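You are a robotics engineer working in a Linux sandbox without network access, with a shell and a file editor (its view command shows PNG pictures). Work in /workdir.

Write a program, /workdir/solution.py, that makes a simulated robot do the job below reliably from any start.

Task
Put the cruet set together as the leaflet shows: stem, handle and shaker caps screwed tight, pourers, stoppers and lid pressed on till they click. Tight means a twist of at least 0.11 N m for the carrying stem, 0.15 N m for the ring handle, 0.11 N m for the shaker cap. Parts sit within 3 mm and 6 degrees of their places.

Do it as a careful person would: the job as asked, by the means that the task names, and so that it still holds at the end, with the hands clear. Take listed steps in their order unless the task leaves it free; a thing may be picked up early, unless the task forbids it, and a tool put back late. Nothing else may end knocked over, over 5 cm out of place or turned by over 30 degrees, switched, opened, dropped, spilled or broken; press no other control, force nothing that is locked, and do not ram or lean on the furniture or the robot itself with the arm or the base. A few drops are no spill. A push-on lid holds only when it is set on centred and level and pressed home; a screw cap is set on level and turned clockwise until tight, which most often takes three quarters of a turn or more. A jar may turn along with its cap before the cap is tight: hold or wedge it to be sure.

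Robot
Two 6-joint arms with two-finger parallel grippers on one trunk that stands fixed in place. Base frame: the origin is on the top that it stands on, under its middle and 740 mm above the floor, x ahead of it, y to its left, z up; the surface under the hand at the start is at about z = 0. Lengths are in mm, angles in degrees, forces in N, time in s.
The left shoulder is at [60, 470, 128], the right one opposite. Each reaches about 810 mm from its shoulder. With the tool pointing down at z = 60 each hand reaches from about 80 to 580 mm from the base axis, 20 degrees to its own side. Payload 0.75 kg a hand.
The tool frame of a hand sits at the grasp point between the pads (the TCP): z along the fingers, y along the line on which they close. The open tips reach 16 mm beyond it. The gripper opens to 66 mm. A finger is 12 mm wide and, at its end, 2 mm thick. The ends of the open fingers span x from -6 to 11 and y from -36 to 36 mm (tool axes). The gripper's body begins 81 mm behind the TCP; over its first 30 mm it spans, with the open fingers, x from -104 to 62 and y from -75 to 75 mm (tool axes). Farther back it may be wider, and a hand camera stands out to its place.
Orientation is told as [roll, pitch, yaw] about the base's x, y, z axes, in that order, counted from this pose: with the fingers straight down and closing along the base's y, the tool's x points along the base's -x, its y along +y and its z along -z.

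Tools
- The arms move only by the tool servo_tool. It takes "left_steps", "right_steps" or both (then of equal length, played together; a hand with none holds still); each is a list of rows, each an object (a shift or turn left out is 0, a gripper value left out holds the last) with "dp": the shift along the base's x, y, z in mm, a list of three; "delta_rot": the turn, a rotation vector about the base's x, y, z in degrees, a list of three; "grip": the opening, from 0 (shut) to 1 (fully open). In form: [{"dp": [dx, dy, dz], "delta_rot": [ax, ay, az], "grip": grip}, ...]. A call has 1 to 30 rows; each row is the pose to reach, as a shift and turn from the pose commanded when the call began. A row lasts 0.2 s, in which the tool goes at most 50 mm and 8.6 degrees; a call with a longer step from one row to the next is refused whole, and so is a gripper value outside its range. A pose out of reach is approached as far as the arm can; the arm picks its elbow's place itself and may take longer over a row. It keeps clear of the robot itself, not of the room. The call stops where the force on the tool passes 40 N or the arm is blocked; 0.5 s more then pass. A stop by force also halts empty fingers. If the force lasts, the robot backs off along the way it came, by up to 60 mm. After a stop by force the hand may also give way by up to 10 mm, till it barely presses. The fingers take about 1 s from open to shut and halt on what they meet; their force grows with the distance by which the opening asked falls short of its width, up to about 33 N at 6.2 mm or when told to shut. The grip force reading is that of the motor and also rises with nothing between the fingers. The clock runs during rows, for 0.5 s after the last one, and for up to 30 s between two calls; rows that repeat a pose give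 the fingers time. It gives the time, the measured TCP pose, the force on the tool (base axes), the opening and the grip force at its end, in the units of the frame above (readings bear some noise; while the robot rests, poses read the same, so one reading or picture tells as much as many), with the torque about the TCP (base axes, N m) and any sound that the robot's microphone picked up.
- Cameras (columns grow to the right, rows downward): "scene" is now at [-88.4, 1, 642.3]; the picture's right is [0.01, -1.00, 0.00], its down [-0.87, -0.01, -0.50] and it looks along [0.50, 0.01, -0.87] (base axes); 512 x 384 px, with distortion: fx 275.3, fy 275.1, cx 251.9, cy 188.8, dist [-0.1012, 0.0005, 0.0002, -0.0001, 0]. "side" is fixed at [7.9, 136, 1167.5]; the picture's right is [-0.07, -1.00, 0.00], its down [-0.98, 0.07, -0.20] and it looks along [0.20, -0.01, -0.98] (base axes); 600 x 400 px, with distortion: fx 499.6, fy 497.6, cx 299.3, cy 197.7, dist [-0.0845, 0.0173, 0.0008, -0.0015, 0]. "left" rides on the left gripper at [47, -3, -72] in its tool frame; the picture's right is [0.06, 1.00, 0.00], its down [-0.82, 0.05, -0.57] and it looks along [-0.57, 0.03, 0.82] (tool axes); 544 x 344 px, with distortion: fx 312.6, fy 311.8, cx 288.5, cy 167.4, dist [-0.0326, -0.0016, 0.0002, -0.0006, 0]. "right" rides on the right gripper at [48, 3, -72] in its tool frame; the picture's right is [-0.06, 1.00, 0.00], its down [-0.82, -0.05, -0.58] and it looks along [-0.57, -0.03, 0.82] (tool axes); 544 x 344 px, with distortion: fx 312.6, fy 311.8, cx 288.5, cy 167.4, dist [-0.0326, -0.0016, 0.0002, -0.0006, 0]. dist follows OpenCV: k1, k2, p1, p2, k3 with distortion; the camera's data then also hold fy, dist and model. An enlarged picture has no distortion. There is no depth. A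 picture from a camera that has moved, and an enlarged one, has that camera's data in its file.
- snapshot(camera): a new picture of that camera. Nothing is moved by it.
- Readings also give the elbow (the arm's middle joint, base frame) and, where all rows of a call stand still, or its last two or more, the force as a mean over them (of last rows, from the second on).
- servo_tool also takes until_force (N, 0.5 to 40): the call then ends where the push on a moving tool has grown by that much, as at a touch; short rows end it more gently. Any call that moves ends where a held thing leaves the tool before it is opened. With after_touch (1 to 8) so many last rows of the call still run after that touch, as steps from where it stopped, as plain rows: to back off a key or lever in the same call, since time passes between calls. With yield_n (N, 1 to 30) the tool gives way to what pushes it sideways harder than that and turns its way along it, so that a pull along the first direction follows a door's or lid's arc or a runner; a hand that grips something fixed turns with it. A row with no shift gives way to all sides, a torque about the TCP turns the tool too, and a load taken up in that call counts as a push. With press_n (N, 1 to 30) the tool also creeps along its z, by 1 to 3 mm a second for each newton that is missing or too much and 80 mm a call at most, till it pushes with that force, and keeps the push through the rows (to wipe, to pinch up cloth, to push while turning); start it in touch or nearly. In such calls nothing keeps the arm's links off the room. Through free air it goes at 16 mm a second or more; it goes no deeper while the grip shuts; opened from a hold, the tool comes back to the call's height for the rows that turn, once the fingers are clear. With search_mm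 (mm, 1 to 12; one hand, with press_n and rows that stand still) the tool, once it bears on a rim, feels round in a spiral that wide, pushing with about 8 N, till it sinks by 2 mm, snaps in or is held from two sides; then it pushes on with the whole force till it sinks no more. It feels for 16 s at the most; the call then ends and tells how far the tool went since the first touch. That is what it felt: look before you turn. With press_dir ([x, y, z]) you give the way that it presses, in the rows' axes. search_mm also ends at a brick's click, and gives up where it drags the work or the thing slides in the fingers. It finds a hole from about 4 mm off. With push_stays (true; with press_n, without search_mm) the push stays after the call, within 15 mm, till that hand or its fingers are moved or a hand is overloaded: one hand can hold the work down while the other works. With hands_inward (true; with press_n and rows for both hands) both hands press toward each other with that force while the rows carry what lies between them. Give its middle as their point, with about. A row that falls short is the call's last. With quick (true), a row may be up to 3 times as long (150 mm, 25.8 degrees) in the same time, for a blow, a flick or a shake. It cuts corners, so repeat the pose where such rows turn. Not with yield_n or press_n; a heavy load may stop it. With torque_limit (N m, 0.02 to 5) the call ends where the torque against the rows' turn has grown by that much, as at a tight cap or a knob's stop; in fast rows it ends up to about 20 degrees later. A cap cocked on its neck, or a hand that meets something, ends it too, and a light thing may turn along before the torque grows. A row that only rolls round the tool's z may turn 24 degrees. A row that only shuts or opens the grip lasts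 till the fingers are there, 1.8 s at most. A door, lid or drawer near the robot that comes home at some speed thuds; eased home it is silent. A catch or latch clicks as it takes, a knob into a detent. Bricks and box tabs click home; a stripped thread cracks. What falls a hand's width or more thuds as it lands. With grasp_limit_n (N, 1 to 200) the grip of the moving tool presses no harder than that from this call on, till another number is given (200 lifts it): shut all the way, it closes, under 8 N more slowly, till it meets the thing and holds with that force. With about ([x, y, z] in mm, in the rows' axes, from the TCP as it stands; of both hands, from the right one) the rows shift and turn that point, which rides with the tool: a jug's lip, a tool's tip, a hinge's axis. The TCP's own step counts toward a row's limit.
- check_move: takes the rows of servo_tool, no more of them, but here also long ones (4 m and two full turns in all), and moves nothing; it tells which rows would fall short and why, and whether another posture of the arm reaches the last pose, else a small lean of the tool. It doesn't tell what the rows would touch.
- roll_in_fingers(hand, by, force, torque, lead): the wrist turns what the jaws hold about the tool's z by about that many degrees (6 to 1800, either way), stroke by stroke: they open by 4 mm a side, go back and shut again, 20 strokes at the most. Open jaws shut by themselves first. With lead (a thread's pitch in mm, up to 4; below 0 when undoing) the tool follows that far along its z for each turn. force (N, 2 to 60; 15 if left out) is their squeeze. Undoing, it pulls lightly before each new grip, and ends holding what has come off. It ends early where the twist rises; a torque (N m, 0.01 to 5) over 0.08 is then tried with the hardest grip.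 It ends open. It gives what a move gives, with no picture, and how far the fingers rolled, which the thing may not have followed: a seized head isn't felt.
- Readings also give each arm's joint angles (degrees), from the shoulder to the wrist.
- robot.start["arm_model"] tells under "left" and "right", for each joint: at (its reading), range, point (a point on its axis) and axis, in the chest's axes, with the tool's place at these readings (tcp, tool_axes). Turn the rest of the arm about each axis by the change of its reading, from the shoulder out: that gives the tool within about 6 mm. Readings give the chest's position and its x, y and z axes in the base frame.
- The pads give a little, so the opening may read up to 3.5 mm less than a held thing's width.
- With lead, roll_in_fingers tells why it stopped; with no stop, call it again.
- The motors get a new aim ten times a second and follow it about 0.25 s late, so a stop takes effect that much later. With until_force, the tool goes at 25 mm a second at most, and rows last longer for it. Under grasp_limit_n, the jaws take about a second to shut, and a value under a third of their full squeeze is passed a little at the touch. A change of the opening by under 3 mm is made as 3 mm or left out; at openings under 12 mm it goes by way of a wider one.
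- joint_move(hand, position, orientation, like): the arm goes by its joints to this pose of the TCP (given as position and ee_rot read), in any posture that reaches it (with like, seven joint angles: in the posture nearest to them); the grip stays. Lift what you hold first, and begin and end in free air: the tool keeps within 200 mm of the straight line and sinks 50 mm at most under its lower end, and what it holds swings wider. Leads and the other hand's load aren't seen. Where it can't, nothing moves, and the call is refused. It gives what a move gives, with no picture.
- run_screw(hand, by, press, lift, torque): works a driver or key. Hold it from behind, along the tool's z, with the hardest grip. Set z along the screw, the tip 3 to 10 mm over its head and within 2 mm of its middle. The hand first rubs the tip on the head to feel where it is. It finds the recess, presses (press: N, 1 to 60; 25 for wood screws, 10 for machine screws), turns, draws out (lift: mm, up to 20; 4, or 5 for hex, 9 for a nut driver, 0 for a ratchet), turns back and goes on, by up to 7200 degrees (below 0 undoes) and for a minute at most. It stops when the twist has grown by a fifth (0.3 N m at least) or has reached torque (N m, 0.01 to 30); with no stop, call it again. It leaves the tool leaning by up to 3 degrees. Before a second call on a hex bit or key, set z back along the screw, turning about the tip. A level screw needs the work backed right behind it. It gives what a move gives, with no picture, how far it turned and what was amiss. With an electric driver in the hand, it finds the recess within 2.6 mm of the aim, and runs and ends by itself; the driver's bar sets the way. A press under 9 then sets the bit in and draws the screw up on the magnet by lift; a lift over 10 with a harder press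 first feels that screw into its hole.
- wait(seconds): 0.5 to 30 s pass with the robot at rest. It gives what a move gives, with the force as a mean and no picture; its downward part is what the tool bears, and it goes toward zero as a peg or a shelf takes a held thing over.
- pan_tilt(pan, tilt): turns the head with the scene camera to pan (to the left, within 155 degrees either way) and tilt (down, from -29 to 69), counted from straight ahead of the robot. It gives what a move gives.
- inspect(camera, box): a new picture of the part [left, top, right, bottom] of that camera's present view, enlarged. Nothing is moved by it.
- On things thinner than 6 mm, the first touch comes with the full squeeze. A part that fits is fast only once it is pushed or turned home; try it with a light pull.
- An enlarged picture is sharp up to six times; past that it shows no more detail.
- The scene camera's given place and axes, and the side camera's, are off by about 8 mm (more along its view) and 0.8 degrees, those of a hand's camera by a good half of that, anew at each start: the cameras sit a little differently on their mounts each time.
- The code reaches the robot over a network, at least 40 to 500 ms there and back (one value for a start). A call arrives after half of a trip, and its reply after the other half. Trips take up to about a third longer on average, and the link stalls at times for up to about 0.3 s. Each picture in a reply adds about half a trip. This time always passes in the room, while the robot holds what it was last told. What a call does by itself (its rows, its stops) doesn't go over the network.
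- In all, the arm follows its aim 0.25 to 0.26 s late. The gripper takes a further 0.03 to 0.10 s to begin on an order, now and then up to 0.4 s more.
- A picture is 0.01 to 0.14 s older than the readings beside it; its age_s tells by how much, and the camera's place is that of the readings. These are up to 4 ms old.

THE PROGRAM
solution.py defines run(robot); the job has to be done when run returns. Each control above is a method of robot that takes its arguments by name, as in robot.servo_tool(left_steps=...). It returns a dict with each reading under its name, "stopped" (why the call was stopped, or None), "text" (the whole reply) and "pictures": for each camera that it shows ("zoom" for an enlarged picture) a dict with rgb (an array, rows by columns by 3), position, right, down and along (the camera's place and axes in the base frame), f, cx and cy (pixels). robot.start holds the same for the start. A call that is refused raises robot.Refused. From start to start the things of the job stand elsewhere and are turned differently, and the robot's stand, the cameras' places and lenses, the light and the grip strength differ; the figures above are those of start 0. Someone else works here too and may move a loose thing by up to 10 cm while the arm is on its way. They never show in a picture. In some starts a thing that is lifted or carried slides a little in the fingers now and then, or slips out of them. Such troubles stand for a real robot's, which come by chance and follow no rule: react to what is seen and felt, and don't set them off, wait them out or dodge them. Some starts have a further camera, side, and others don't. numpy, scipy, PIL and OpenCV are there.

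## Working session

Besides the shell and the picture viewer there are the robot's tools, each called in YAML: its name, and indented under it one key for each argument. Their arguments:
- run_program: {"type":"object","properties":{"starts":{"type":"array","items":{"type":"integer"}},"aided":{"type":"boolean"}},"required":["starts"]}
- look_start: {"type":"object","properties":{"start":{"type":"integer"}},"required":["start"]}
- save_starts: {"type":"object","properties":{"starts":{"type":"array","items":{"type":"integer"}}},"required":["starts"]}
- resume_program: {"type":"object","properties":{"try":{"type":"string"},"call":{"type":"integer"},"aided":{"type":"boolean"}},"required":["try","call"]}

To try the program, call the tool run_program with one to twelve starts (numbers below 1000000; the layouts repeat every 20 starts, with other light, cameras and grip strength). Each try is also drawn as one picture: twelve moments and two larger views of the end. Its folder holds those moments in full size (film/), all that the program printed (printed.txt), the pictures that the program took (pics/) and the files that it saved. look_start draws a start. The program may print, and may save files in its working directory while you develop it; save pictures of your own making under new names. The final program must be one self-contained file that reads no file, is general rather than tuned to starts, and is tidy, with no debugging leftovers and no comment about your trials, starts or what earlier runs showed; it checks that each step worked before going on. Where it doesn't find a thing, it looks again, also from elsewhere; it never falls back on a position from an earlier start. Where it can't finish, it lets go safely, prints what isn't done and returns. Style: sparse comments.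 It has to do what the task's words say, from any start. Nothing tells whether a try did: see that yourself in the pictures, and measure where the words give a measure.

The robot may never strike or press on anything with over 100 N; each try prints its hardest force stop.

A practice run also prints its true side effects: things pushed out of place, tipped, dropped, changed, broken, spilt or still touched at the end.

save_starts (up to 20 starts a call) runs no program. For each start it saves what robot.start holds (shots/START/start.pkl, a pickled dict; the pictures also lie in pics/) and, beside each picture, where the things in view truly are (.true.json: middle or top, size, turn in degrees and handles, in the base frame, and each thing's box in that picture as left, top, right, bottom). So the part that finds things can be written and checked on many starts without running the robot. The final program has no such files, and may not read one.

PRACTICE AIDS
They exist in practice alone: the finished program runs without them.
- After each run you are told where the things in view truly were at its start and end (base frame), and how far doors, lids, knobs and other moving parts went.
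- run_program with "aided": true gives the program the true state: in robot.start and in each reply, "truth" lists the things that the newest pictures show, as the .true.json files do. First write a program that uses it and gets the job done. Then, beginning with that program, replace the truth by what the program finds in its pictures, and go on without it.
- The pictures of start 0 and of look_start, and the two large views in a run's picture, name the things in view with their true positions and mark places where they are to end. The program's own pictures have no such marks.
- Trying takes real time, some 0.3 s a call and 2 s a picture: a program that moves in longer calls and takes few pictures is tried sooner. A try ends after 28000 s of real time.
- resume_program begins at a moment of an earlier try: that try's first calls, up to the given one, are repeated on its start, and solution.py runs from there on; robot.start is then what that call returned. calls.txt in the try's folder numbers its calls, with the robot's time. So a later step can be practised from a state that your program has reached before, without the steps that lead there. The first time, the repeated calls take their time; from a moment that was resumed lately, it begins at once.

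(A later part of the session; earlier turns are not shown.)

```bash
cd /workdir && sed -n 280,430p src/job.py
```

```text
        return cheapest(options)

    def best_put(self, room, arm, part, in_hand, goal):
        """The best tool frame for bringing a held part to a goal; the ring would rather lie along the block."""
        kind, options = part.kind, []
        for spin in range(0, 360, 90 if kind is SHAKER else 15) if goal[2, 2] > 0.9 else [0]:
            pose = goal @ standing([0, 0, 0], spin)
            T = pose @ inv(in_hand)
            cost = awkwardness(room, arm.hand, T, kind.width + 2 * PLAY, way_out(kind, pose, T), (part.seat.depth + HOVER) * Z)
            options.append((cost + self.whim() + 6 * (kind is RING and spin % 180 > 0), T))
        return cheapest(options)

    def plan_carrying(self, room, part, start, goal, most=np.inf):
        """The cost, arm and tool frame of the best way to take a part from one pose to another.

        A lean below zero brings the camera low, where it sees the seat badly.
        """
        if start[2, 2] > 0.9:
            leans = [((lean / (15 if lean > 0 else 12)) ** 2, lean) for lean in range(-35, 45, 5)]
        elif goal[2, 2] > 0.9:
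            leans = [(((lean - 68) / 15) ** 2, lean) for lean in range(45, 110, 6)]
        else:
            leans = [((more / 15) ** 2, s * (90 + more)) for more in range(-30, 31, 10) for s in (-1, 1)]
        best = (most, None, None)
        for (cost, lean), arm in itertools.product(sorted(leans), self.arms):
            near = max(np.linalg.norm(T[:3, 3] - shoulder(arm.hand)) for T in (start, goal)) < 780
            if cost < best[0] and near and fits_in_hand(part.kind, lean):
                first, take = self.best_take(room, arm, part.kind, start, lean)
                if cost + first < best[0]:
                    second = self.best_put(room, arm, part, inv(take) @ start, goal)[0]
                    best = cheapest([best, (cost + first + second, arm, take)])
        return best

    def stopovers(self, room, part, start):
        """Poses in which a part could be set down in free space: near the middle, and near where it is."""
        spots = np.array([(x, y, 0.0) for x in range(100, 480, 20) for y in range(-400, 401, 20)])
        spots[:, 2] = ground(spots, self.things())
        pegs = [(*apply(t.pose, peg)[:2], 0, 0, 0, 5, 20) for t in self.trays if t.pose is not None for peg in PEGS]
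        around = Room([p for p in room.prisms if p[6] > TRAY_FLOOR] + pegs)
        spots = spots[around.gaps(spots * [1, 1, 0]) > 29]
        for target in ((60, 0, 0), start[:3, 3], (400, 0, 0), (200, 130, 0), (200, -130, 0)):
            for spot in sorted(spots, key=lambda spot: np.linalg.norm(spot - target))[:1]:
                poses = [shifted(T, spot) for T in stances(part.kind, True) if (T[2, 2] > 0.9) == (start[2, 2] > 0.9)]
                yield from (T for T in poses[::1 + len(poses) // 10] if around.clearance(apply(T, part.kind.points)) > 6)

    def choose(self, part):
        """The arm and tool frame that take a part, and where it is first set down if that is much easier."""
        room, seat = self.room(part), part.seat.pose
        best = (*self.plan_carrying(room, part, part.pose, seat), None)
        direct = best[0]  # dev
        for stop in self.stopovers(room, part, part.pose) if best[0] > 10 else ():
            second, arm, _ = self.plan_carrying(room, part, stop, seat, min(best[0], 30) - 6)
            if arm:
                first, arm, take = self.plan_carrying(room, part, part.pose, stop, best[0] - 6 - second)
                best = (first + second + 6, arm, take, stop) if arm else best
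        if best[1] is None:
            raise Setback(f'neither arm can bring the {part.name} to its place')
        log('CHOOSE', part.name, best[1].hand, round(best[0], 1), round(direct, 1), round(angle(-best[2][:3, 2], part.pose[:3, 2])), state_of(best[2]), best[3] is not None and (best[3][:3, 3], best[3][:3, 2]))
        return best[1:]

    def descend(self, arm, part, take, opening):
        """Brings the open fingers from above a part to either side of it."""
        out = way_out(part.kind, part.pose, take)
        arm.open_to(opening)
        miss = arm.settle(take, PAD, (np.linalg.norm(out) - 12, 5), unit(out), within=1.3)
        if np.linalg.norm(miss) > 4:
            raise Setback(f'the fingers do not get down to the {part.name}')

    def grip(self, arm, part, width):
        arm.shut()
        if abs(arm.width - width + 1.5) > 3.5:
            raise Setback(f'the {part.name} is not between the fingers')

    def let_go(self, arm, part, opening):
        """Opens the fingers and draws them clear."""
        here, arm.load = arm.pose, None
        arm.open_to(opening)
        arm.glide(here, shifted(here, way_out(part.kind, part.pose, here)), stride=10)

    def inspect(self, arm, part):
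        """Finds a loose part anew from close by; tells whether it was about where it was taken to be."""
        kind, before = part.kind, part.pose
        arm.open_to(min(kind.width + 30, 66))
        spot = np.r_[part.middle[:2], ground(part.middle[None], self.things())]
        unsure = kind in TIPPY or not part.upright
        fit = self.examine(arm, part, others=[shifted(T, spot) for T in stances(kind, True)] if unsure else ())
        if fit.share < SEEN:
            part.not_at.append(spot)
            part.pose = None
            raise Setback(f'the {part.name} is not where it was seen')
        part.pose = rested(kind, fit.pose)
        if part.upright and not kind.period:
            part.pose = standing(part.pose[:3, 3], bearing(before[:, 0]))
        log('   found', pose_gap(part.pose, before), TRUE(part))
        return np.abs(pose_gap(part.pose, before) / [12, 12, 12, 15, 15, 15]).max() < 1

    def pick_up(self, arm, part, take):
        kind = part.kind
        self.descend(arm, part, take, kind.width + 2 * PLAY)
        self.grip(arm, part, kind.width)
        in_hand = inv(arm.pose) @ part.pose
        in_hand[1, 3] -= apply(in_hand, kind.grip_height * Z)[1]
        self.origin, part.turned, part.twists, part.snapped = part.pose, 0.0, [], False
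        arm.load, arm.in_hand = part, in_hand
        part.not_at.clear()
        self.examine_load(arm)
        arm.glide(take, shifted(take, 30 * Z), stride=5)

    def put_down(self, arm, goal=None):
        """Sets the held part down at a goal, or else at the handiest free spot."""
        part, room = arm.load, self.room()
        self.examine_load(arm)
        cost, put = (np.inf, None) if goal is None else self.best_put(room, arm, part, arm.in_hand, goal)
        if cost == np.inf:
            cost, put, goal = cheapest([(*self.best_put(room, arm, part, arm.in_hand, T), T)
                                        for T in self.stopovers(room, part, self.origin)] + [(np.inf, None, None)])
        if cost == np.inf:
            put, goal = self.origin @ inv(arm.in_hand), self.origin
        self.make_way(arm)
        self.travel(arm, shifted(put, 30 * Z))
        self.examine_load(arm)
        put = self.seating(arm, goal, put)
        if arm.settle(shifted(put, 4 * Z), arm.in_hand[:3, 3], [12], within=1.5)[2] > 3:
            raise Setback(f'the {part.name} does not get down to the table')
        arm.glide(shifted(put, 4 * Z), shifted(put, -1.5 * Z), stride=2)
        self.let_go(arm, part, part.kind.width + 2 * PLAY)
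        part.pose = rested(part.kind, put @ arm.in_hand)

    def fetch(self, part):
        """Picks a part up so that it can be brought to its seat; returns the arm that holds it."""
        for _ in range(6):
            (arm, take, stopover), planned = self.choose(part), part.pose
            self.make_way(arm)
            self.travel(arm, shifted(take, way_out(part.kind, planned, take)))
            if self.inspect(arm, part):
                self.pick_up(arm, part, part.pose @ inv(planned) @ take)
                if stopover is None:
                    return arm
                self.put_down(arm, stopover)
        raise Setback(f'no hold is found on the {part.name}')

    def seating(self, arm, goal, like):
        """The tool frame near the given one that brings the held part to a goal."""
        spin = bearing((inv(goal) @ like @ arm.in_hand)[:, 0])
        if arm.load.kind is SHAKER:
            spin = 90 * round(spin / 90)
        return goal @ standing([0, 0, 0], spin) @ inv(arm.in_hand)

    def peck(self, arm, put, clear):
        """Lowers the held part from over the mouth to its seat; if it meets the rim, lifts it clear again.
```

```bash
cd /workdir && cat src/plan.py src/model.py
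```

```text
# ---------------------------------------------------------------- planning

class Room:
    """What stands in the way, as upright prisms."""

    def __init__(self, prisms):
        self.prisms = np.array(prisms, float).reshape(-1, 7)

    def gaps(self, points):
        """How far each point is from the nearest prism, up to 30."""
        p = self.prisms
        if len(points):
            low, high = points.min(0), points.max(0)
            reach = np.hypot(p[:, 3], p[:, 4]) + p[:, 5] + 30
            aside = np.abs(p[:, :2] - np.clip(p[:, :2], low[:2], high[:2])).max(1)
            p = p[(p[:, 6] > low[2] - 30) & (aside < reach)]
        c, s = np.cos(np.radians(p[:, 2])), np.sin(np.radians(p[:, 2]))
        dx, dy = points[:, :1] - p[:, 0], points[:, 1:2] - p[:, 1]
        u, v = np.abs(dx * c + dy * s) - p[:, 3], np.abs(dy * c - dx * s) - p[:, 4]
        flat = np.sqrt(np.maximum(u, 0) ** 2 + np.maximum(v, 0) ** 2) + np.minimum(np.maximum(u, v), 0) - p[:, 5]
        up = points[:, 2:] - p[:, 6]
        apart = np.sqrt(np.maximum(flat, 0) ** 2 + np.maximum(up, 0) ** 2) + np.minimum(np.maximum(flat, up), 0)
        return apart.min(1, initial=30.0)

    def clearance(self, points):
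        return float(self.gaps(points).min())


def body_clearance(room, hand, T):
    """Clearance of the gripper's body, the wrist and the forearm."""
    elbow, wrist, _ = links(hand, ik(hand, T))
    forearm = wrist + np.outer(np.linspace(0, 0.7, 6), elbow - wrist)
    return min(room.clearance(apply(T, HOUSING)), room.clearance(padded(forearm - 25 * Z, 30)))


def route(room, arm, goal):
    """A free path of joint angles from where the arm stands to a tool frame; open vessels are kept upright."""
    hand, start, parts = arm.hand, arm.pose, arm.outer_points

    def clearance(T):
        return min(room.clearance(apply(T, parts)), body_clearance(room, hand, T))

    def tilt(T):
        return angle((T @ arm.in_hand)[:3, 2], Z) if arm.load and arm.load.kind in VESSELS else 0

    ends, most_tilt = [(T[:3, 3], clearance(T) - 2) for T in (start, goal)], max(45, tilt(start) + 5, tilt(goal) + 5)

    def free(a, b, margin):
        steps = between(hand, a, b, 15.0, 7.0)
        for T in steps[::-1]:
            need = min(margin, *(c + 0.2 * np.linalg.norm(T[:3, 3] - p) for p, c in ends))
            if tilt(T) > most_tilt or clearance(T) < need:
                return False
        return True

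    first, last = ik(hand, start), ik(hand, goal)
    for rise in (None, 0, 35, 70, 110):
        vias = [] if rise is None else [shifted(T, (max(start[2, 3], goal[2, 3]) + rise - T[2, 3]) * Z) for T in (start, goal)]
        path = [first, *(np.clip(ik(hand, T), *JOINT_RANGE) for T in vias), last]
        if all(free(a, b, 22.0) for a, b in zip(path, path[1:])):
            return path
    path = explore(first, last, lambda a, b: free(a, b, 20.0)) or explore(first, last, lambda a, b: free(a, b, 12.0))
    if not path:
        raise Setback(f'the {hand} arm finds no free way')
    return path


def explore(first, last, free, tries=700):
    """Grows random trees of postures from both ends till they meet; returns the shortened path, if any."""
    chance, weight = np.random.default_rng(), np.array([3, 3, 2, 1, 1, 0.7])
    low = np.maximum(np.minimum(first, last) - [25, 40, 10, 35, 25, 35], JOINT_RANGE[0])
    high = np.minimum(np.maximum(first, last) + [25, 10, 50, 35, 25, 35], JOINT_RANGE[1])
    trees = [[[first]], [[last]]]

    def grow(tree, q):
        branch = min(tree, key=lambda b: np.linalg.norm((b[-1] - q) * weight))
        for step in np.linspace(branch[-1], q, 2 + int(np.linalg.norm((branch[-1] - q) * weight) / 25))[1:]:
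            if not free(branch[-1], step):
                return branch, False
            branch = branch + [step]
            tree.append(branch)
        return branch, True

    for k in range(tries):
        one, _ = grow(trees[k % 2], chance.uniform(low, high))
        other, met = grow(trees[1 - k % 2], one[-1])
        if met:
            rest, path = (other + one[::-1]) if k % 2 else (one + other[::-1]), [first]
            while len(rest) > 1:
                rest = rest[next((i for i in range(len(rest) - 1, 1, -1) if free(rest[0], rest[i])), 1):]
                path.append(rest[0])
            return path
    return None


PAD, NAIL = np.array([1.5, 0.0, TIP - 4]), np.array([3.5, 0.0, TIP])
PLAY = 4.5


def grasp(kind, spin, lean):
    """The tool in a thing's own frame, with the pads at its grip."""
    R = turn(spin * Z) @ turn(lean * Y) @ DOWN
    return frame(kind.grip_height * Z - R @ PAD, R)


def grip_spins(kind, pose):
    """The ways round its own axis that a thing can be gripped, each with its cost.

    On a round thing that lies, the jaws may bank to keep clear of a neighbour.
    """
    if abs(pose[2, 2]) > 0.7:
        return [(spin, 0.0) for spin in range(0, 360, kind.period or 15)]
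    level = bearing(pose[:3, :3].T @ np.cross(Z, pose[:3, 2]))
    return [(level + side + bank, (bank / 12) ** 2) for side in (-90, 90)
            for bank in ((0,) if kind.period else (0, -9, 9, -17, 17, -25, 25))]


def way_out(kind, pose, T):
    """The shift that takes open fingers clear of a thing: upward, or backward if the tool lies low."""
    way = unit(Z - T[:3, 1] * T[2, 1]) if T[2, 2] < -0.7 else -T[:3, 2]
    return way * (((apply(pose, kind.points) - apply(T, PAD)) @ way).max() + 20)


def awkwardness(room, hand, T, opening, *shifts):
    """The cost of working at a tool frame and of reaching it by the given shifts."""
    cost = 0.7 * strain(hand, T) + 0.5 * max(strain(hand, shifted(T, d)) for d in shifts)
    body = body_clearance(room, hand, T) if cost < 60 else 0
    if body < 5:
        return np.inf
    fingers = room.clearance(apply(T, finger_points(opening)))
    return cost + (max(0, 7 - fingers) / 2) ** 2 + 3 * max(0, 2 - fingers) ** 2 + (max(0, 22 - body) / 5) ** 2


def lookout(room, arm, target, roll, lean, distance):
    """A tool frame, near the one asked for, from which the hand's camera sees a target; else None."""
    ahead, options = bearing(target - shoulder(arm.hand)), []
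    for other, extra in itertools.product(range(-40, 50, 5), (0, 40, 80)):
        T = frame_of([0, 0, 0, ahead + roll, 0, other])
        T = shifted(T, target - apply(T, arm.mount[:3, 3] + (distance + extra) * unit([-0.36, 0, 0.93])))
        cost = strain(arm.hand, T) + ((other - lean) / 12) ** 2 + extra / 30
        if (cost < 40 and T[2, 3] > 130 and body_clearance(room, arm.hand, T) > 29
                and room.clearance(apply(T, finger_points(66)) - 25 * Z) > 29):
            options.append((cost, T))
    return cheapest(options)[1] if options else None


def vantage(room, arm, thing, hover, things):
    """The given tool frame, or one beside it from which the held part hides less of a thing."""
    others, options = screens(thing, thing.pose, [t for t in things if t is not arm.load]), []
    for shift in [0 * Z] + [turn(a * Z) @ [d, 0, 8] for d in (20, 40) for a in range(0, 360, 45)]:
        T = shifted(hover, shift)
        view = arm.view_from(T, arm.robot.start['pictures'][arm.hand])
        shown = len(view.edges(thing.kind.shapes, thing.pose, others + [(arm.load.kind.shapes, T @ arm.in_hand)])[0])
        gap = min(min(room.clearance(apply(U, arm.outer_points)), body_clearance(room, arm.hand, U))
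                  for U in (T, shifted(hover, shift / 2)))
        if gap > 10 or not options:
            options.append((np.linalg.norm(shift) / 20 + (36 / (shown + 1)) ** 2 + strain(arm.hand, T) / 3, T, shown))
    log('   vantage', options[0][2], cheapest(options)[2], (cheapest(options)[1] - hover)[:3, 3])
    return cheapest(options)[1]


def cheapest(options):
    return min(options, key=lambda option: option[0])


def fits_in_hand(kind, lean):
    """Whether a thing gripped at this lean stays clear of the gripper's body."""
    points = apply(inv(grasp(kind, 0, lean)), kind.points)
    return not any(np.all((points > np.array(low) - 6) & (points < np.array(high) + 6), axis=1).any()
                   for low, high in HOUSINGS)


# ---------------------------------------------------------------- the things

BLOCK_TOP, POCKET_FLOOR, TRAY_FLOOR, TRAY_RIM = 35.0, 13.0, 4.0, 17.0
BLOCK_HALF, TRAY_HALF = np.array([105.0, 75.0]), np.array([135.0, 105.0])
SEATS = {'oil cruet': (-63.0, 36.0), 'vinegar cruet': (63.0, 36.0), 'stem': (0.0, 36.0),
         'salt shaker': (-66.0, -33.0), 'pepper shaker': (66.0, -33.0), 'pot': (0.0, -33.0)}
POCKETS = [lambda step: circle(28.3, BLOCK_TOP, step, SEATS['oil cruet']),
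           lambda step: circle(25.3, BLOCK_TOP, step, SEATS['vinegar cruet']),
           lambda step: circle(16.7, BLOCK_TOP, step, SEATS['pot']),
           lambda step: rectangle(17.8, 17.8, BLOCK_TOP, step, SEATS['salt shaker']),
           lambda step: rectangle(17.8, 17.8, BLOCK_TOP, step, SEATS['pepper shaker'])]


class Kind:
    """A kind of thing, standing on its own origin.

    bulk: sections as (radius, bottom, top); hold: height and width of the grip;
    period: after how many degrees it looks the same again, 0 if it is round;
    core: points inside the part that has its colour, by default inside the widest section.
    """

    def __init__(self, shapes, bulk, hold=(0, 0), period=0, core=None):
        self.shapes, self.bulk, self.period = shapes, bulk, period
        self.grip_height, self.width = hold
        self.height, self.radius = bulk[-1][2], max(b[0] for b in bulk)
        corner = 1.35 if period == 90 else 1.0
        self.points = np.concatenate([circle(r * corner, z, 8.0)[0] for r, low, high in bulk
                                      for z in np.linspace(low, high, 2 + int((high - low) / 20))])
        self.core = filling(*max(bulk)) if core is None else core


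def box_points(low, high, step):
    axes = [np.linspace(a, b, 2 + int((b - a) / step)) for a, b in zip(low, high)]
    pts = np.array(list(itertools.product(*axes)))
    return pts[np.any((pts == low) | (pts == high), axis=1)]


def filling(r, low, high):
    return np.concatenate([circle(0.8 * r, z, r)[0] for z in np.linspace(low + 2, high - 2, 4)])


def sheet(half_x, half_y, z):
    return np.array([(x * half_x, y * half_y, z) for x in np.linspace(-1, 1, 7) for y in np.linspace(-1, 1, 5)])


def bottle(r, shoulder_z, neck, neck_z, bore, height, label, grip):
    rise = neck_z - shoulder_z
    curve = [(r + (neck - r) * k, shoulder_z + rise * t, 0)
             for t, k in ((0, 0), (0.24, 0.05), (0.55, 0.55), (0.77, 0.88), (1, 1))]
    shape = Lathe([(r - 1.5, 0, 0), (r, 1.5, 0), *curve, (neck, height - 1, 0), (neck - 1, height, 1)],
                  rings=[(bore, height), *((r + 0.1, z) for z in label)])
    bulk = [(r + 0.3, 0, shoulder_z + 10), (0.72 * r, shoulder_z + 10, neck_z - 8), (neck + 0.3, neck_z - 8, height)]
    return Kind([shape], bulk, hold=(grip, 2 * r))


def pourer(cork, spout):
    shape = Lathe([(cork - 1.1, 0, 0), (cork, 1.1, 0), (cork, 12.1, 0), (13.45, 12.1, 1), (13.45, 22.9, 0),
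                   (13.2, 23.1, 1), (spout, 23.1, 0), (spout, 36.3, 1), (spout - 1, 37.3, 1)])
    return Kind([shape], [(cork, 0, 12.1), (13.4, 12.1, 23.1), (spout, 23.1, 37.3)], hold=(18, 26.8))


def stopper(bore):
    return Kind([Lathe([(8, 0, 1), (8, 18.3, 0), (6, 21.6, 1)], rings=[(bore, 0)])], [(8, 0, 21.6)], hold=(12, 16))


OIL = bottle(27.45, 59.3, 12.4, 92.4, 9.05, 105, (44, 59.3), 42)
VINEGAR = bottle(24.45, 49.2, 10.9, 79.5, 7.6, 92, (31, 47.1), 38)
POURERS = OIL_POURER, VINEGAR_POURER = pourer(8.1, 4.0), pourer(6.6, 3.25)
STOPPERS = OIL_STOPPER, VINEGAR_STOPPER = stopper(4.4), stopper(3.7)
SHAKER = Kind([Slab(16.9, 16.9, 2, 0, 50), Lathe([(12.1, 50, 1), (12.1, 60, 0), (11, 62, 1)], rings=[(8.85, 62)])],
              [(17, 0, 50), (12.2, 50, 62)], hold=(43, 33.8), period=90)
POT = Kind([Lathe([(16, 0, 0), (16, 70, 1)], rings=[(12.8, 70)])], [(16.2, 0, 70)], hold=(57, 32))
STEM = Kind([Lathe([(11, 0, 0), (11, 14, 0), (8, 18.5, 0), (8, 119.5, 0), (7.4, 120.1, 1), (2.9, 120.1, 0),
                    (2.9, 129.4, 0), (2.3, 130, 1)])], [(11, 0, 16), (8, 16, 130)], hold=(52, 16),
            core=filling(6, 0, 120))
CAP = Kind([Lathe([(15, 0, 0), (15, 12, 0), (13, 14.6, 1)])], [(15.1, 0, 14.6)], hold=(8.5, 30))
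LID = Kind([Lathe([(12.5, 0, 0), (12.5, 8, 0), (17, 8, 1), (17, 17.3, 0), (16.5, 18.5, 0), (15.3, 19, 0)])],
           [(12.5, 0, 8), (17, 8, 19)], hold=(14, 34))
RING = Kind([Lathe([(9, 0, 0), (9, 13, 0), (5, 15, 0), (5, 17, 0)]), Hoop(19, 3.5, 37)],
            [(9, 0, 14), (23, 14, 60)], hold=(8.5, 18), period=180,
            core=circle(19, 0, 8)[0][:, [0, 2, 1]] + 37 * Z)
HOOP = Kind(RING.shapes, RING.bulk, hold=(37, 45), period=180)
CUP = Kind([Lathe([(10.3, 0, 0), (10.3, 13, 1)], rings=[(6.8, 13)])], [(10.3, 0, 13)])
BLOCK = Kind([Slab(*BLOCK_HALF, 8, 0, BLOCK_TOP, POCKETS), Lathe([(2.9, BLOCK_TOP, 0), (2.9, 46, 1)], at=SEATS['stem'])],
             [(105, 0, BLOCK_TOP)], period=360, core=sheet(97, 67, BLOCK_TOP))
TRAY = Kind([Slab(*TRAY_HALF, 12, TRAY_RIM - 1, TRAY_RIM)], [(135, 0, TRAY_RIM)], period=180, core=sheet(122, 92, 10))
PEGS = [(0, 0, 0), *itertools.product((-90, 90), (-61, 61), (0,))]
VESSELS = (OIL, VINEGAR, SHAKER, POT)
BLOCK.points = box_points([*-BLOCK_HALF, 0], [*BLOCK_HALF, BLOCK_TOP], 40)
FIXTURES = [(0, 0, 0, 0, 0, 58, 30), (-20, 0, 0, 20, 0, 32, 700),
            *((*shoulder(hand)[:2], 0, 0, 0, r, top) for hand in SIDE for r, top in ((115, 25), (75, 180)))]


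class Thing:
    """A thing on the table. Once it sits on a base, place is its pose in the base's frame."""

    def __init__(self, name, kind, tint):
        self.name, self.kind, self.tint = name, kind, tint
        self.pose = self.base = self.place = self.seat = None
        self.turned, self.snapped, self.done = 0.0, False, False
        self.not_at, self.idle, self.twists = [], [], []

    @property
    def upright(self):
        return self.pose[2, 2] > 0.9

    @property
    def middle(self):
        return apply(self.pose, self.kind.height / 2 * Z)

    def prisms(self):
        """Its bulk as upright prisms: middle x, y, heading, half length, half width, rounding, top."""
        T = self.pose
        if self.kind is BLOCK:
            stud = apply(T, [*SEATS['stem'], 46])
            return [(*T[:2, 3], bearing(T[:, 0]), 97, 67, 8, T[2, 3] + BLOCK_TOP), (*stud[:2], 0, 0, 0, 3, stud[2])]
        if self.kind is TRAY:
            out = [(*T[:2, 3], bearing(T[:, 0]), *TRAY_HALF, 0, TRAY_FLOOR - 3)]
            for s, across in itertools.product((-1, 1), np.eye(2)):
                edge = apply(T, np.r_[s * (TRAY_HALF - 2) * across, 0])
                out.append((*edge[:2], bearing(T[:, 0]), *TRAY_HALF * (1 - across), 2, TRAY_RIM))
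            return out
        out = []
        for i, (r, low, high) in enumerate(self.kind.bulk):
            c = apply(T, (low + high) / 2 * Z)
            if abs(T[2, 2]) < 0.9:
                out.append((*c[:2], bearing(T[:, 2]), (high - low) / 2, r, 0, c[2] + r))
            else:
                half = r - 2 if self.kind.period == 90 and i == 0 else 0
                out.append((*c[:2], bearing(T[:, 0]), half, half, r - half, c[2] + (high - low) / 2))
        return out


# ---------------------------------------------------------------- the hand

TIP = 16.4
FINGER = np.array([(TIP, -1.5, 8.5, 1.7), (-10, -11, 13.5, 14), (-50, -26, 24, 30), (-81, -30, 30, 30)])
HOUSINGS = [((-32, -75, -115), (32, 75, -80)), ((35, -14, -95), (62, 14, -58)),
            ((-104, -45, -150), (-30, 45, -81)), ((-35, -35, -235), (35, 35, -115))]


def finger_points(width, levels=(TIP, 13, 9, 4, -2, -9, -17, -26, -36, -47, -58, -70)):
    out = []
    for z in levels:
        back, front, thick = (np.interp(-z, -FINGER[:, 0], FINGER[:, k]) for k in (1, 2, 3))
        out += [(x, s * (width / 2 + y), z) for s in (-1, 1) for y in (0, thick)
                for x in np.linspace(back, front, 3 if z > -20 else 5)]
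    return np.array(out)


HOUSING = np.concatenate([box_points(low, high, step) for (low, high), step in zip(HOUSINGS, (13, 11, 15, 24))])


class Fingers:
    """The edges of the fingertips that a hand's camera sees, in the tool's frame."""

    def __init__(self, width):
        self.half = width / 2 - 0.12

    def inside(self, p, margin):
        return np.zeros(p.shape[:-1], bool)

    def contour(self, eye, step):
        path = np.array([(-14.4, 3.6, -19.6), (-1.5, 0, TIP), (8.5, 0, TIP), (8.5, 1.7, TIP), (13.4, 13.8, -9.6)])
        path = path + self.half * Y
        return join([line(a * (1, s, 1), b * (1, s, 1), step) for s in (-1, 1) for a, b in zip(path, path[1:])])
```

```bash
cd /workdir && cat src/arm.py src/kin.py src/devhook.py
```

```text
# ---------------------------------------------------------------- cameras and arms

class Setback(Exception):
    """A step did not work out and has to be begun again."""


def enlarge(robot, name, camera, points):
    """A picture of the part of a camera's view that holds the given points."""
    lens = robot.start['pictures'][name]
    size = np.array(lens['rgb'].shape[1::-1], float)
    c = apply(inv(camera), points)
    xy = np.clip(c[:, :2] / np.maximum(c[:, 2:], 10), -1.1, 1.1)
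    uv = xy * (1 + lens['dist'][0] * (xy ** 2).sum(1, keepdims=True)) * lens['f'] + [lens['cx'], lens['cy']]
    low, high = np.clip(uv.min(0), 0, size), np.clip(uv.max(0), 0, size)
    half = size / 2 * np.clip(max((high - low) / size), 0.35, 1)
    centre = np.clip((low + high) / 2, half, size - half)
    box = np.clip(np.round(np.r_[centre - half, centre + half]), 0, np.r_[size, size])
    return robot.inspect(camera=name, box=[int(b) for b in box])['pictures']['zoom']


def padded(points, margin):
    return np.concatenate([points + s * margin * axis for s in (-1, 1) for axis in (X, Y)])


def between(hand, a, b, stride, swing):
    """Tool frames along the line from one set of joint angles (left out) to another, in steps no longer than given."""
    rough = [fk(hand, q) for q in np.linspace(a, b, 6)]
    gaps = np.array([pose_gap(T, U) for T, U in zip(rough, rough[1:])]).reshape(-1, 2, 3)
    n = int(5 * (np.linalg.norm(gaps, axis=2) / [stride, swing]).max()) + 1
    return [fk(hand, q) for q in np.linspace(a, b, n + 1)[1:]]


class Arm:
    """One arm. Its poses are true ones: the readings, corrected by the calibrated joint offsets.

    The joints sag under the arm's weight and lag in friction, and the commanded pose, aim, allows for both:
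    drive tells from -1 to 1 which way each joint is being moved, and trim is the sag learnt on the spot.
    """

    GIVE = np.array([0.3, 0.18, 0.18, 2.0, 2.0, 3.0])  # degrees for each N m

    def __init__(self, robot, hand):
        self.robot, self.hand = robot, hand
        self.offsets, self.drive, self.trim = np.zeros((3, 6))
        self.load = self.in_hand = None
        self.heard = set()
        self.note({**robot.start, 'text': ''})
        self.aim, self.adrift = self.aim_for(self.pose), True
        self.nominal = self.mount = inv(self.read) @ camera_frame(robot.start['pictures'][hand])

    def note(self, reply):
        self.reply, self.read = reply, read_pose(reply, self.hand)
        self.width, self.joints = reply[self.hand + '_width'], ik(self.hand, self.read)
        self.heard.update(sound for sound in ('snap', 'click', 'crack') if sound in reply['text'])
        if self.load:
            self.load.pose = self.pose @ self.in_hand

    @property
    def pose(self):
        return fk(self.hand, ik(self.hand, self.read) + self.offsets)

    def aim_for(self, T, force=0.0):
        """The next command on a path: it brings the tool to a frame, where it bears down with a force."""
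        q, reach = ik(self.hand, T) - self.offsets, np.linalg.norm(span(self.hand, T)[:2])
        if force:
            levers = np.array([(fk(self.hand, q + 0.01 * e) - fk(self.hand, q))[2, 3] for e in np.eye(6)])
            q = q - self.GIVE * force * levers / np.radians(0.01) / 1000
        self.drive, self.joints = np.clip(self.drive + (q - self.joints) / 0.04, -1, 1), q
        sag, lag = [0, 0.0023 * reach, 0.57, 0, 0, 0], [0.23, 0.0012 * reach, 0.35, 0.11, 0.06, 0.25]
        return fk(self.hand, q - self.trim - sag + self.drive * lag)

    def anchor(self):
        """Sets the command anew in free air, since a stop leaves it unknown."""
        if self.adrift:
            aim = self.aim_for(self.pose)
            rot = Rotation.from_matrix(aim[:3, :3] @ DOWN).as_euler('xyz', degrees=True)
            try:
                self.note(self.robot.joint_move(hand=self.hand, position=aim[:3, 3].tolist(), orientation=rot.tolist(),
                                                like=list(self.reply[self.hand + '_joint angles'])))
                self.aim, self.adrift = aim, False
            except self.robot.Refused:
                pass

    def send(self, rows, **options):
        self.note(self.robot.servo_tool(**{self.hand + '_steps': rows}, **options))
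        if self.reply['stopped']:
            self.aim, self.adrift = self.read, True
        if self.load and self.width < self.load.kind.width - 7:
            lost, self.load = self.load, None
            lost.pose = None
            raise Setback(f'the {lost.name} has slipped out of the fingers')
        return self.reply['stopped']

    def command(self, aims, **options):
        """Runs through commanded frames; tells why it stopped early, if it did."""
        path = [self.aim]
        for T in aims:
            last, gap = path[-1], pose_gap(T, path[-1])
            n = int(max(np.linalg.norm(gap[:3]) / 45, np.linalg.norm(gap[3:]) / 8.2)) + 1
            path += [step_pose(last, gap * k / n) for k in range(1, n + 1)]
        for part in np.array_split(path[1:], 1 + (len(path) - 2) // 30):
            gaps = [pose_gap(T, self.aim).tolist() for T in part]
            self.aim = part[-1]
            if self.send([{'dp': g[:3], 'delta_rot': g[3:]} for g in gaps], **options):
                return self.reply['stopped']
        return None

    def play(self, poses, **options):
        return self.command([self.aim_for(T) for T in poses], **options)

    def follow(self, postures):
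        """Moves through free air along a path of joint angles, starting and ending gently."""
        path, self.trim = [fk(self.hand, postures[0])], np.zeros(6)
        path += [T for a, b in zip(postures, postures[1:]) for T in between(self.hand, a, b, 38.0, 7.5)]
        first, last = (step_pose(T, pose_gap(U, T) / 2) for T, U in (path[:2], path[-2:]))
        if self.play([first, *path[1:-1], last, path[-1], path[-1]]):
            raise Setback(f'the {self.hand} arm was stopped on its way')

    def glide(self, a, b, stride=4.0):
        """Moves straight from one tool frame to a nearby one."""
        gap = pose_gap(b, a)
        n = int(max(np.linalg.norm(gap[:3]) / stride, np.linalg.norm(gap[3:]) / 6)) + 1
        if self.play([step_pose(a, gap * min(k, n) / n) for k in range(1, n + 2)]):
            raise Setback(f'the {self.hand} hand was stopped')

    def settle(self, T, point, gaps=(), way=Z, within=0.7):
        """Brings a point of the tool to where it lies at T, by way of halts at gaps before it; returns the miss."""
        here = self.pose
        for k, gap in enumerate((*gaps, 0, 0, 0, 0)):
            goal = shifted(T, gap * way)
            self.glide(here, goal, stride=4 + gap / 4 + np.linalg.norm((goal - here)[:3, 3]) / 8)
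            here, miss = goal, apply(self.pose, point) - apply(goal, point)
            log('   settle', k, gap, miss)
            if not gap and np.linalg.norm(miss * [1, 1, 0.5]) < within * (1 + 0.25 * (k - len(gaps))):
                break
            error = wrap(ik(self.hand, self.pose) - ik(self.hand, goal))
            self.trim = np.clip(self.trim + (0.5 if k else 0.85) * error, -1.2, 1.2)
        return miss

    @property
    def twist(self):
        """The torque against a clockwise turn, with the wrist's own friction in it."""
        return -self.read[:3, 2] @ self.reply[self.hand + '_torque']

    def open_to(self, width):
        if abs(width - self.width) > 2:
            self.send([{'grip': float(np.clip(width / 66.0, 0, 1))}], grasp_limit_n=200)

    def shut(self):
        self.send([{'grip': 0.0}] * 3, grasp_limit_n=200)

    def view_from(self, tool, picture, masked=True):
        """The view that a picture gives with the tool at a frame, but for what the fingers cover."""
        view, pts = View(picture, tool @ self.mount), finger_points(self.width, (TIP, -10, -50))
        for finger in (pts[pts[:, 1] >= 0], pts[pts[:, 1] <= 0]) if masked else ():
            uv = np.clip(view.project(apply(tool, finger)), -9000, 9000)
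            cv2.fillConvexPoly(view.covered, cv2.convexHull(uv.astype(np.int32)), 1)
        view.covered = cv2.dilate(view.covered, np.ones((2 * int(view.f / 150) + 1,) * 2, np.uint8))
        return view

    def view(self, points, masked=True):
        picture = enlarge(self.robot, self.hand, self.pose @ self.mount, points)
        self.read = camera_frame(picture) @ inv(self.nominal)
        return self.view_from(self.pose, picture, masked)

    @property
    def outer_points(self):
        """Points on the fingers and on what they hold, in the tool's frame."""
        fingers = finger_points(self.width)
        return np.r_[fingers, apply(self.in_hand, self.load.kind.points)] if self.load else fingers

    def find_mount(self):
        """Finds where the camera really sits from the fingers in its picture."""
        for width in (40, 30, 52):
            self.open_to(width)
            tool = self.pose
            view = self.view(apply(tool, padded(finger_points(self.width, (TIP, -15)), 6)), masked=False)
            view.camera = self.nominal
            starts = [frame(d * self.nominal[:3, 2]) for d in range(-24, 25, 4)]
            fit = max((refine([view], [Fingers(self.width)], np.eye(4), belief(8, 0.5), search=14, start=T)
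                       for T in starts), key=lambda f: f.share)
            if fit.share > 0.8:
                self.mount = inv(fit.pose) @ self.nominal
                return
        raise Setback(f'the {self.hand} camera does not show its fingers')
"""Puts the cruet set together with two arms, a head camera and the two hand cameras.

Lengths are in mm and angles in degrees. Poses are 4 x 4 frames in the base frame.
"""
import contextlib
import itertools

import cv2
import numpy as np
from scipy import optimize
from scipy.spatial.transform import Rotation

# ---------------------------------------------------------------- frames and kinematics

X, Y, Z = np.eye(3)
DOWN = np.diag([-1.0, 1.0, -1.0])
SIDE = {'left': 1.0, 'right': -1.0}
UPPER, FORE, WRIST, ELBOW_SET = 305.94, 300.0, 199.7, 11.31
JOINT_RANGE = np.array([[-166, -95, 28.5, -166, 18, -166], [166, 66, 160, 166, 119, 166]])


def unit(v):
    return np.asarray(v, float) / max(np.linalg.norm(v), 1e-9)


def turn(vec):
    """Rotation matrix of a rotation vector in degrees."""
    return cv2.Rodrigues(np.radians(np.asarray(vec, float)))[0]


def turn_of(R):
    return Rotation.from_matrix(R[:3, :3]).as_rotvec(degrees=True)


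def frame(p=(0, 0, 0), R=np.eye(3)):
    T = np.eye(4)
    T[:3, :3], T[:3, 3] = R, p
    return T


def inv(T):
    return frame(-T[:3, :3].T @ T[:3, 3], T[:3, :3].T)


def apply(T, pts):
    return np.asarray(pts, float) @ T[:3, :3].T + T[:3, 3]


def wrap(a, period=360.0):
    return (a + period / 2) % period - period / 2


def angle(a, b):
    return float(np.degrees(np.arctan2(np.linalg.norm(np.cross(a, b)), np.dot(a, b))))


def bearing(v):
    return float(np.degrees(np.arctan2(v[1], v[0])))


def shifted(T, d):
    return frame(T[:3, 3] + d, T[:3, :3])


def spun(T, degrees, centre):
    """The frame turned about the vertical through a point."""
    R = turn(degrees * Z)
    return frame(centre + R @ (T[:3, 3] - centre), R @ T[:3, :3])


def standing(p, yaw=0.0):
    return frame(p, turn(yaw * Z))


def step_pose(T, x):
    return frame(T[:3, 3] + x[:3], turn(x[3:]) @ T[:3, :3])


def pose_gap(T, U):
    return np.r_[T[:3, 3] - U[:3, 3], turn_of(T[:3, :3] @ U[:3, :3].T)]


def state_of(T):
    """A tool frame as position, yaw, bank of the closing axis and lean about that axis."""
    return np.r_[T[:3, 3], Rotation.from_matrix(T[:3, :3] @ DOWN).as_euler('ZXY', degrees=True)]


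def frame_of(state):
    return frame(state[:3], turn(state[3] * Z) @ turn(state[4] * X) @ turn(state[5] * Y) @ DOWN)


def shoulder(hand):
    return np.array([60.0, 470.0 * SIDE[hand], 128.0])


def links(hand, q):
    """Elbow, wrist and tool frame for the six joint angles."""
    s = SIDE[hand]
    R = turn(-s * q[0] * Z)
    elbow = shoulder(hand) + R @ turn((q[1] + ELBOW_SET) * Y) @ (UPPER * Z)
    R = R @ turn((q[1] + q[2] - 90) * Y)
    wrist = elbow + FORE * R[:, 0]
    R = R @ turn(-s * q[3] * X) @ turn(q[4] * Y) @ turn(-s * q[5] * X)
    return elbow, wrist, frame(wrist + WRIST * R[:, 0], np.column_stack([-R[:, 2], R[:, 1], R[:, 0]]))


def fk(hand, q):
    return links(hand, q)[2]


def span(hand, T):
    """From the shoulder to the wrist."""
    return T[:3, 3] - WRIST * T[:3, 2] - shoulder(hand)


def ik(hand, T):
    """Joint angles for a tool frame, with the elbow up and the wrist bent forward."""
    s, w = SIDE[hand], span(hand, T)
    r, d = np.hypot(w[0], w[1]), min(max(np.linalg.norm(w), 20), UPPER + FORE - 0.01)
    q0 = -s * bearing(w)
    lean = np.degrees(np.arctan2(r, w[2]) - np.arccos((UPPER ** 2 + d * d - FORE ** 2) / (2 * UPPER * d)))
    bend = 180 - np.degrees(np.arccos((UPPER ** 2 + FORE ** 2 - d * d) / (2 * UPPER * FORE)))
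    M = (turn(-s * q0 * Z) @ turn((lean + bend - 90) * Y)).T @ np.column_stack([T[:3, 2], T[:3, 1], -T[:3, 0]])
    q3, q5 = -s * bearing([-M[2, 0], M[1, 0]]), -s * bearing([M[0, 2], M[0, 1]])
    q4 = bearing([M[0, 0], np.hypot(M[1, 0], M[2, 0])])
    return np.array([q0, lean - ELBOW_SET, bend + ELBOW_SET, q3, q4, q5])


def strain(hand, T):
    """How awkward a tool frame is for the arm; infinite where it is out of reach."""
    q, d = ik(hand, T), np.linalg.norm(span(hand, T))
    spare = np.minimum(q - JOINT_RANGE[0], JOINT_RANGE[1] - q).min()
    over = np.array([(d - 550) / 30, (40 - q[4]) / 15, (q[4] - 105) / 12, (abs(q[3]) - 90) / 50,
                     (abs(q[5]) - 110) / 50, (q[2] - 140) / 15, (4.5 - spare) / 1.5])
    return float(np.sum(np.maximum(over, 0) ** 2)) if spare >= 0 else np.inf


def read_pose(reply, hand):
    R = Rotation.from_euler('xyz', reply[hand + '_ee_rot'], degrees=True).as_matrix()
    return frame(reply[hand + '_position'], R @ DOWN)


def camera_frame(picture):
    u, _, vt = np.linalg.svd(np.column_stack([picture['right'], picture['down'], picture['along']]))
    return frame(picture['position'], u @ vt)


# ---------------------------------------------------------------- development only
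import pickle, os, time, sys, traceback
np.set_printoptions(precision=1, suppress=True, linewidth=250)
_trace = open('trace.txt', 'w')
def log(*a):
    print(*a, file=_trace, flush=True)
SHARES, PLAN, SPY = [], [], [None]
def _things(tr):
    tr = tr['things'] if isinstance(tr, dict) else tr
    if tr and isinstance(tr[0], list): tr = tr[0]
    return [t for t in tr or [] if 'size' in t]
class Spy:
    def __init__(s, robot):
        s.r = robot; s.n = 0; s.start = robot.start; s.Refused = robot.Refused; s.truth = {}; s.t = 0
        s.learn(robot.start.get('truth'))
        if not s.start.get('pictures') or 'scene' not in s.start['pictures']:
            s.start = dict(s.start, pictures=pickle.load(open(RESUME[0] + '/lenses.pkl', 'rb')))
        pickle.dump({k: dict(v, rgb=np.zeros(v['rgb'].shape[:2] + (0,), np.uint8)) for k, v in s.start['pictures'].items()}, open('lenses.pkl', 'wb'))
    def learn(s, tr):
        new = {}
        for t in _things(tr): new.setdefault(t['name'], []).append(dict(t, n=s.n))
        for k, v in new.items():
            old = [t for t in s.truth.get(k, []) if k == 'shaker cap' and len(v) < 2 and t['n'] > s.n - 7 and t['centre'] != v[0]['centre']]
            s.truth[k] = v + old[:1]
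    def __getattr__(s, name):
        f = getattr(s.r, name)
        def call(**kw):
            s.n += 1
            r = f(**kw)
            s.learn(r.get('truth')); s.t = r.get('t', s.t)
            if name not in ('inspect', 'snapshot'):
                h = kw.get('hand') or ('left' if 'left_steps' in kw else 'right')
                rows = kw.get(h + '_steps', [{}])
                o = {k: v for k, v in kw.items() if 'steps' not in k and k not in ('like', 'position', 'orientation', 'hand', 'grasp_limit_n')}
                last = {k: np.round(v, 1).tolist() for k, v in rows[-1].items()}
                if h + '_position' in r:
                    log(f"#{s.n} t={r['t']} {name} {h} n={len(rows)} {list(last.values())} {o or ''} -> p={r[h+'_position']} r={r[h+'_ee_rot']} F={r[h+'_contact_force']} M={r[h+'_torque']} w={r[h+'_width']} g={r[h+'_grip_force']}", 'STOP' if r['stopped'] else '')
                extra = [l for l in r['text'].split('\n') if l and not l.startswith(('left_', 'right_', 't:', 'chest', 'head pan', 'truth')) and 'joints allow' not in l]
                if extra: log('     TEXT', ' | '.join(extra)[:400])
            return r
        return call
_refine = refine
_count = [0]
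os.makedirs('fits', exist_ok=True)
def _kinds(shapes): return [k for k, g in globals().items() if isinstance(g, Kind) and g.shapes is shapes]
def _jpg(rgb, q=95): return cv2.imencode('.jpg', rgb, [cv2.IMWRITE_JPEG_QUALITY, q, cv2.IMWRITE_JPEG_SAMPLING_FACTOR, cv2.IMWRITE_JPEG_SAMPLING_FACTOR_444])[1]
def refine(views, shapes, guess, prior, others=(), search=0.0, start=None):
    f = _refine(views, shapes, guess, prior, others, search, start)
    if not search and start is not None:
        _count[0] += 1
        v = views[0]
        pickle.dump(dict(jpg=_jpg(v.rgb), f=v.f, centre=v.centre, camera=v.camera, covered=cv2.imencode('.png', v.covered)[1], kind=_kinds(shapes), guess=guess, prior=prior, pose=f.pose, share=f.share,
                         others=[(_kinds(o)[0], T) for o, T in others]), open(f'fits/{_count[0]:03d}.pkl', 'wb'))
        log(f'   fit {_count[0]} {_kinds(shapes)[0]} call {SPY[0].n} share {f.share:.2f} n {f.count} moved', pose_gap(f.pose, guess), 'at', f.pose[:3, 3])
    return f
_survey = Bench.survey
def survey(self, view):
    t0 = time.process_time()
    try: _survey(self, view)
    finally:
        pickle.dump(dict(jpg=_jpg(view.rgb, 90), f=view.f, centre=view.centre, camera=view.camera, covered=cv2.imencode('.png', view.covered)[1], truth=SPY[0].truth,
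                         things=[(t.name, _kinds(t.kind.shapes)[0], t.pose) for t in self.things()]), open(f'fits/s{SPY[0].n:04d}.pkl', 'wb'))
        bad = [(t.name, TRUE(t)) for t in self.things() if t.kind is not TRAY and ERROR(t) > 5]
        log('SURVEY call', SPY[0].n, 't', SPY[0].t, f'cpu {time.process_time() - t0:.1f}', 'unknown', [n for n, p in self.parts.items() if p.pose is None], 'off', bad)
Bench.survey = survey
ALIAS = {'stem': 'carrying stem', 'pot': 'toothpick pot', 'lid': 'toothpick lid', 'ring': 'ring handle', 'block': 'cruet block', 'salt cap': 'shaker cap', 'pepper cap': 'shaker cap'}
def _true(thing, T):
    T = thing.pose if T is None else T
    c = SPY[0].truth.get(ALIAS.get(thing.name, thing.name))
    if not c or T is None: return None, None
    mid = apply(T, (23 if thing.kind is BLOCK else thing.kind.height / 2) * Z)
    t = min(c, key=lambda t: np.linalg.norm(mid - t['centre']))
    return t, mid - t['centre']
def ERROR(thing):
    t, e = _true(thing, None)
    return np.linalg.norm(e) if t else 0
def TRUE(thing, T=None):
    t, e = _true(thing, T)
    return f"<{thing.name} {t['centre'][0]:.0f},{t['centre'][1]:.0f} z{t['foot_top_z'][0]:.0f}-{t['foot_top_z'][1]:.0f} y{t['yaw']:.0f} t{t['tilt']} err {e}{' old' * (t['n'] < SPY[0].n - 7)}>" if t else ''
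def checkpoint(job, tag):
    name = lambda t: t and t.name
    S = dict(arms=[(a.offsets, a.mount, a.nominal, a.in_hand, name(a.load), a.aim, a.trim, a.drive, a.adrift) for a in job.arms], flat=[t.pose for t in (job.block, *job.trays, *job.cups)], head=job.head_error,
             parts={n: (p.pose, name(p.base), p.place, p.turned, p.snapped, p.done) for n, p in job.parts.items()}, n=SPY[0].n)
    pickle.dump(S, open(f'cp_{tag}.pkl', 'wb')); log('CHECKPOINT', tag, 'call', SPY[0].n, 't', SPY[0].t)
def restore(robot, path):
    job = Job(robot); S = pickle.load(open(path, 'rb')); get = lambda n: n and job.parts.get(n, job.block)
    robot.n = S['n']; job.head_error = S['head']
    for t, T in zip((job.block, *job.trays, *job.cups), S['flat']): t.pose = T
    for n, s in S['parts'].items(): p = job.parts[n]; p.pose, p.base, p.place, p.turned, p.snapped, p.done = s[0], get(s[1]), *s[2:]
    for a, s in zip(job.arms, S['arms']): a.offsets, a.mount, a.nominal, a.in_hand = s[:4]; a.load = get(s[4]); a.aim, a.trim, a.drive, a.adrift = s[5:]
    return job
RESUME = []
_run = run
def run(robot):
    robot = SPY[0] = Spy(robot)
    try:
        if RESUME:
            job = restore(robot, f'{RESUME[0]}/cp_{RESUME[1]}.pkl')
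            for n in RESUME[2:]: job.persist(job.mount, job.parts[n])
            if not RESUME[2:]: job.assemble()
            job.persist(job.withdraw, False)
        else: _run(robot)
    except Exception:
        log(traceback.format_exc()); raise
    log('END t', robot.t, 'cpu', time.process_time())
```

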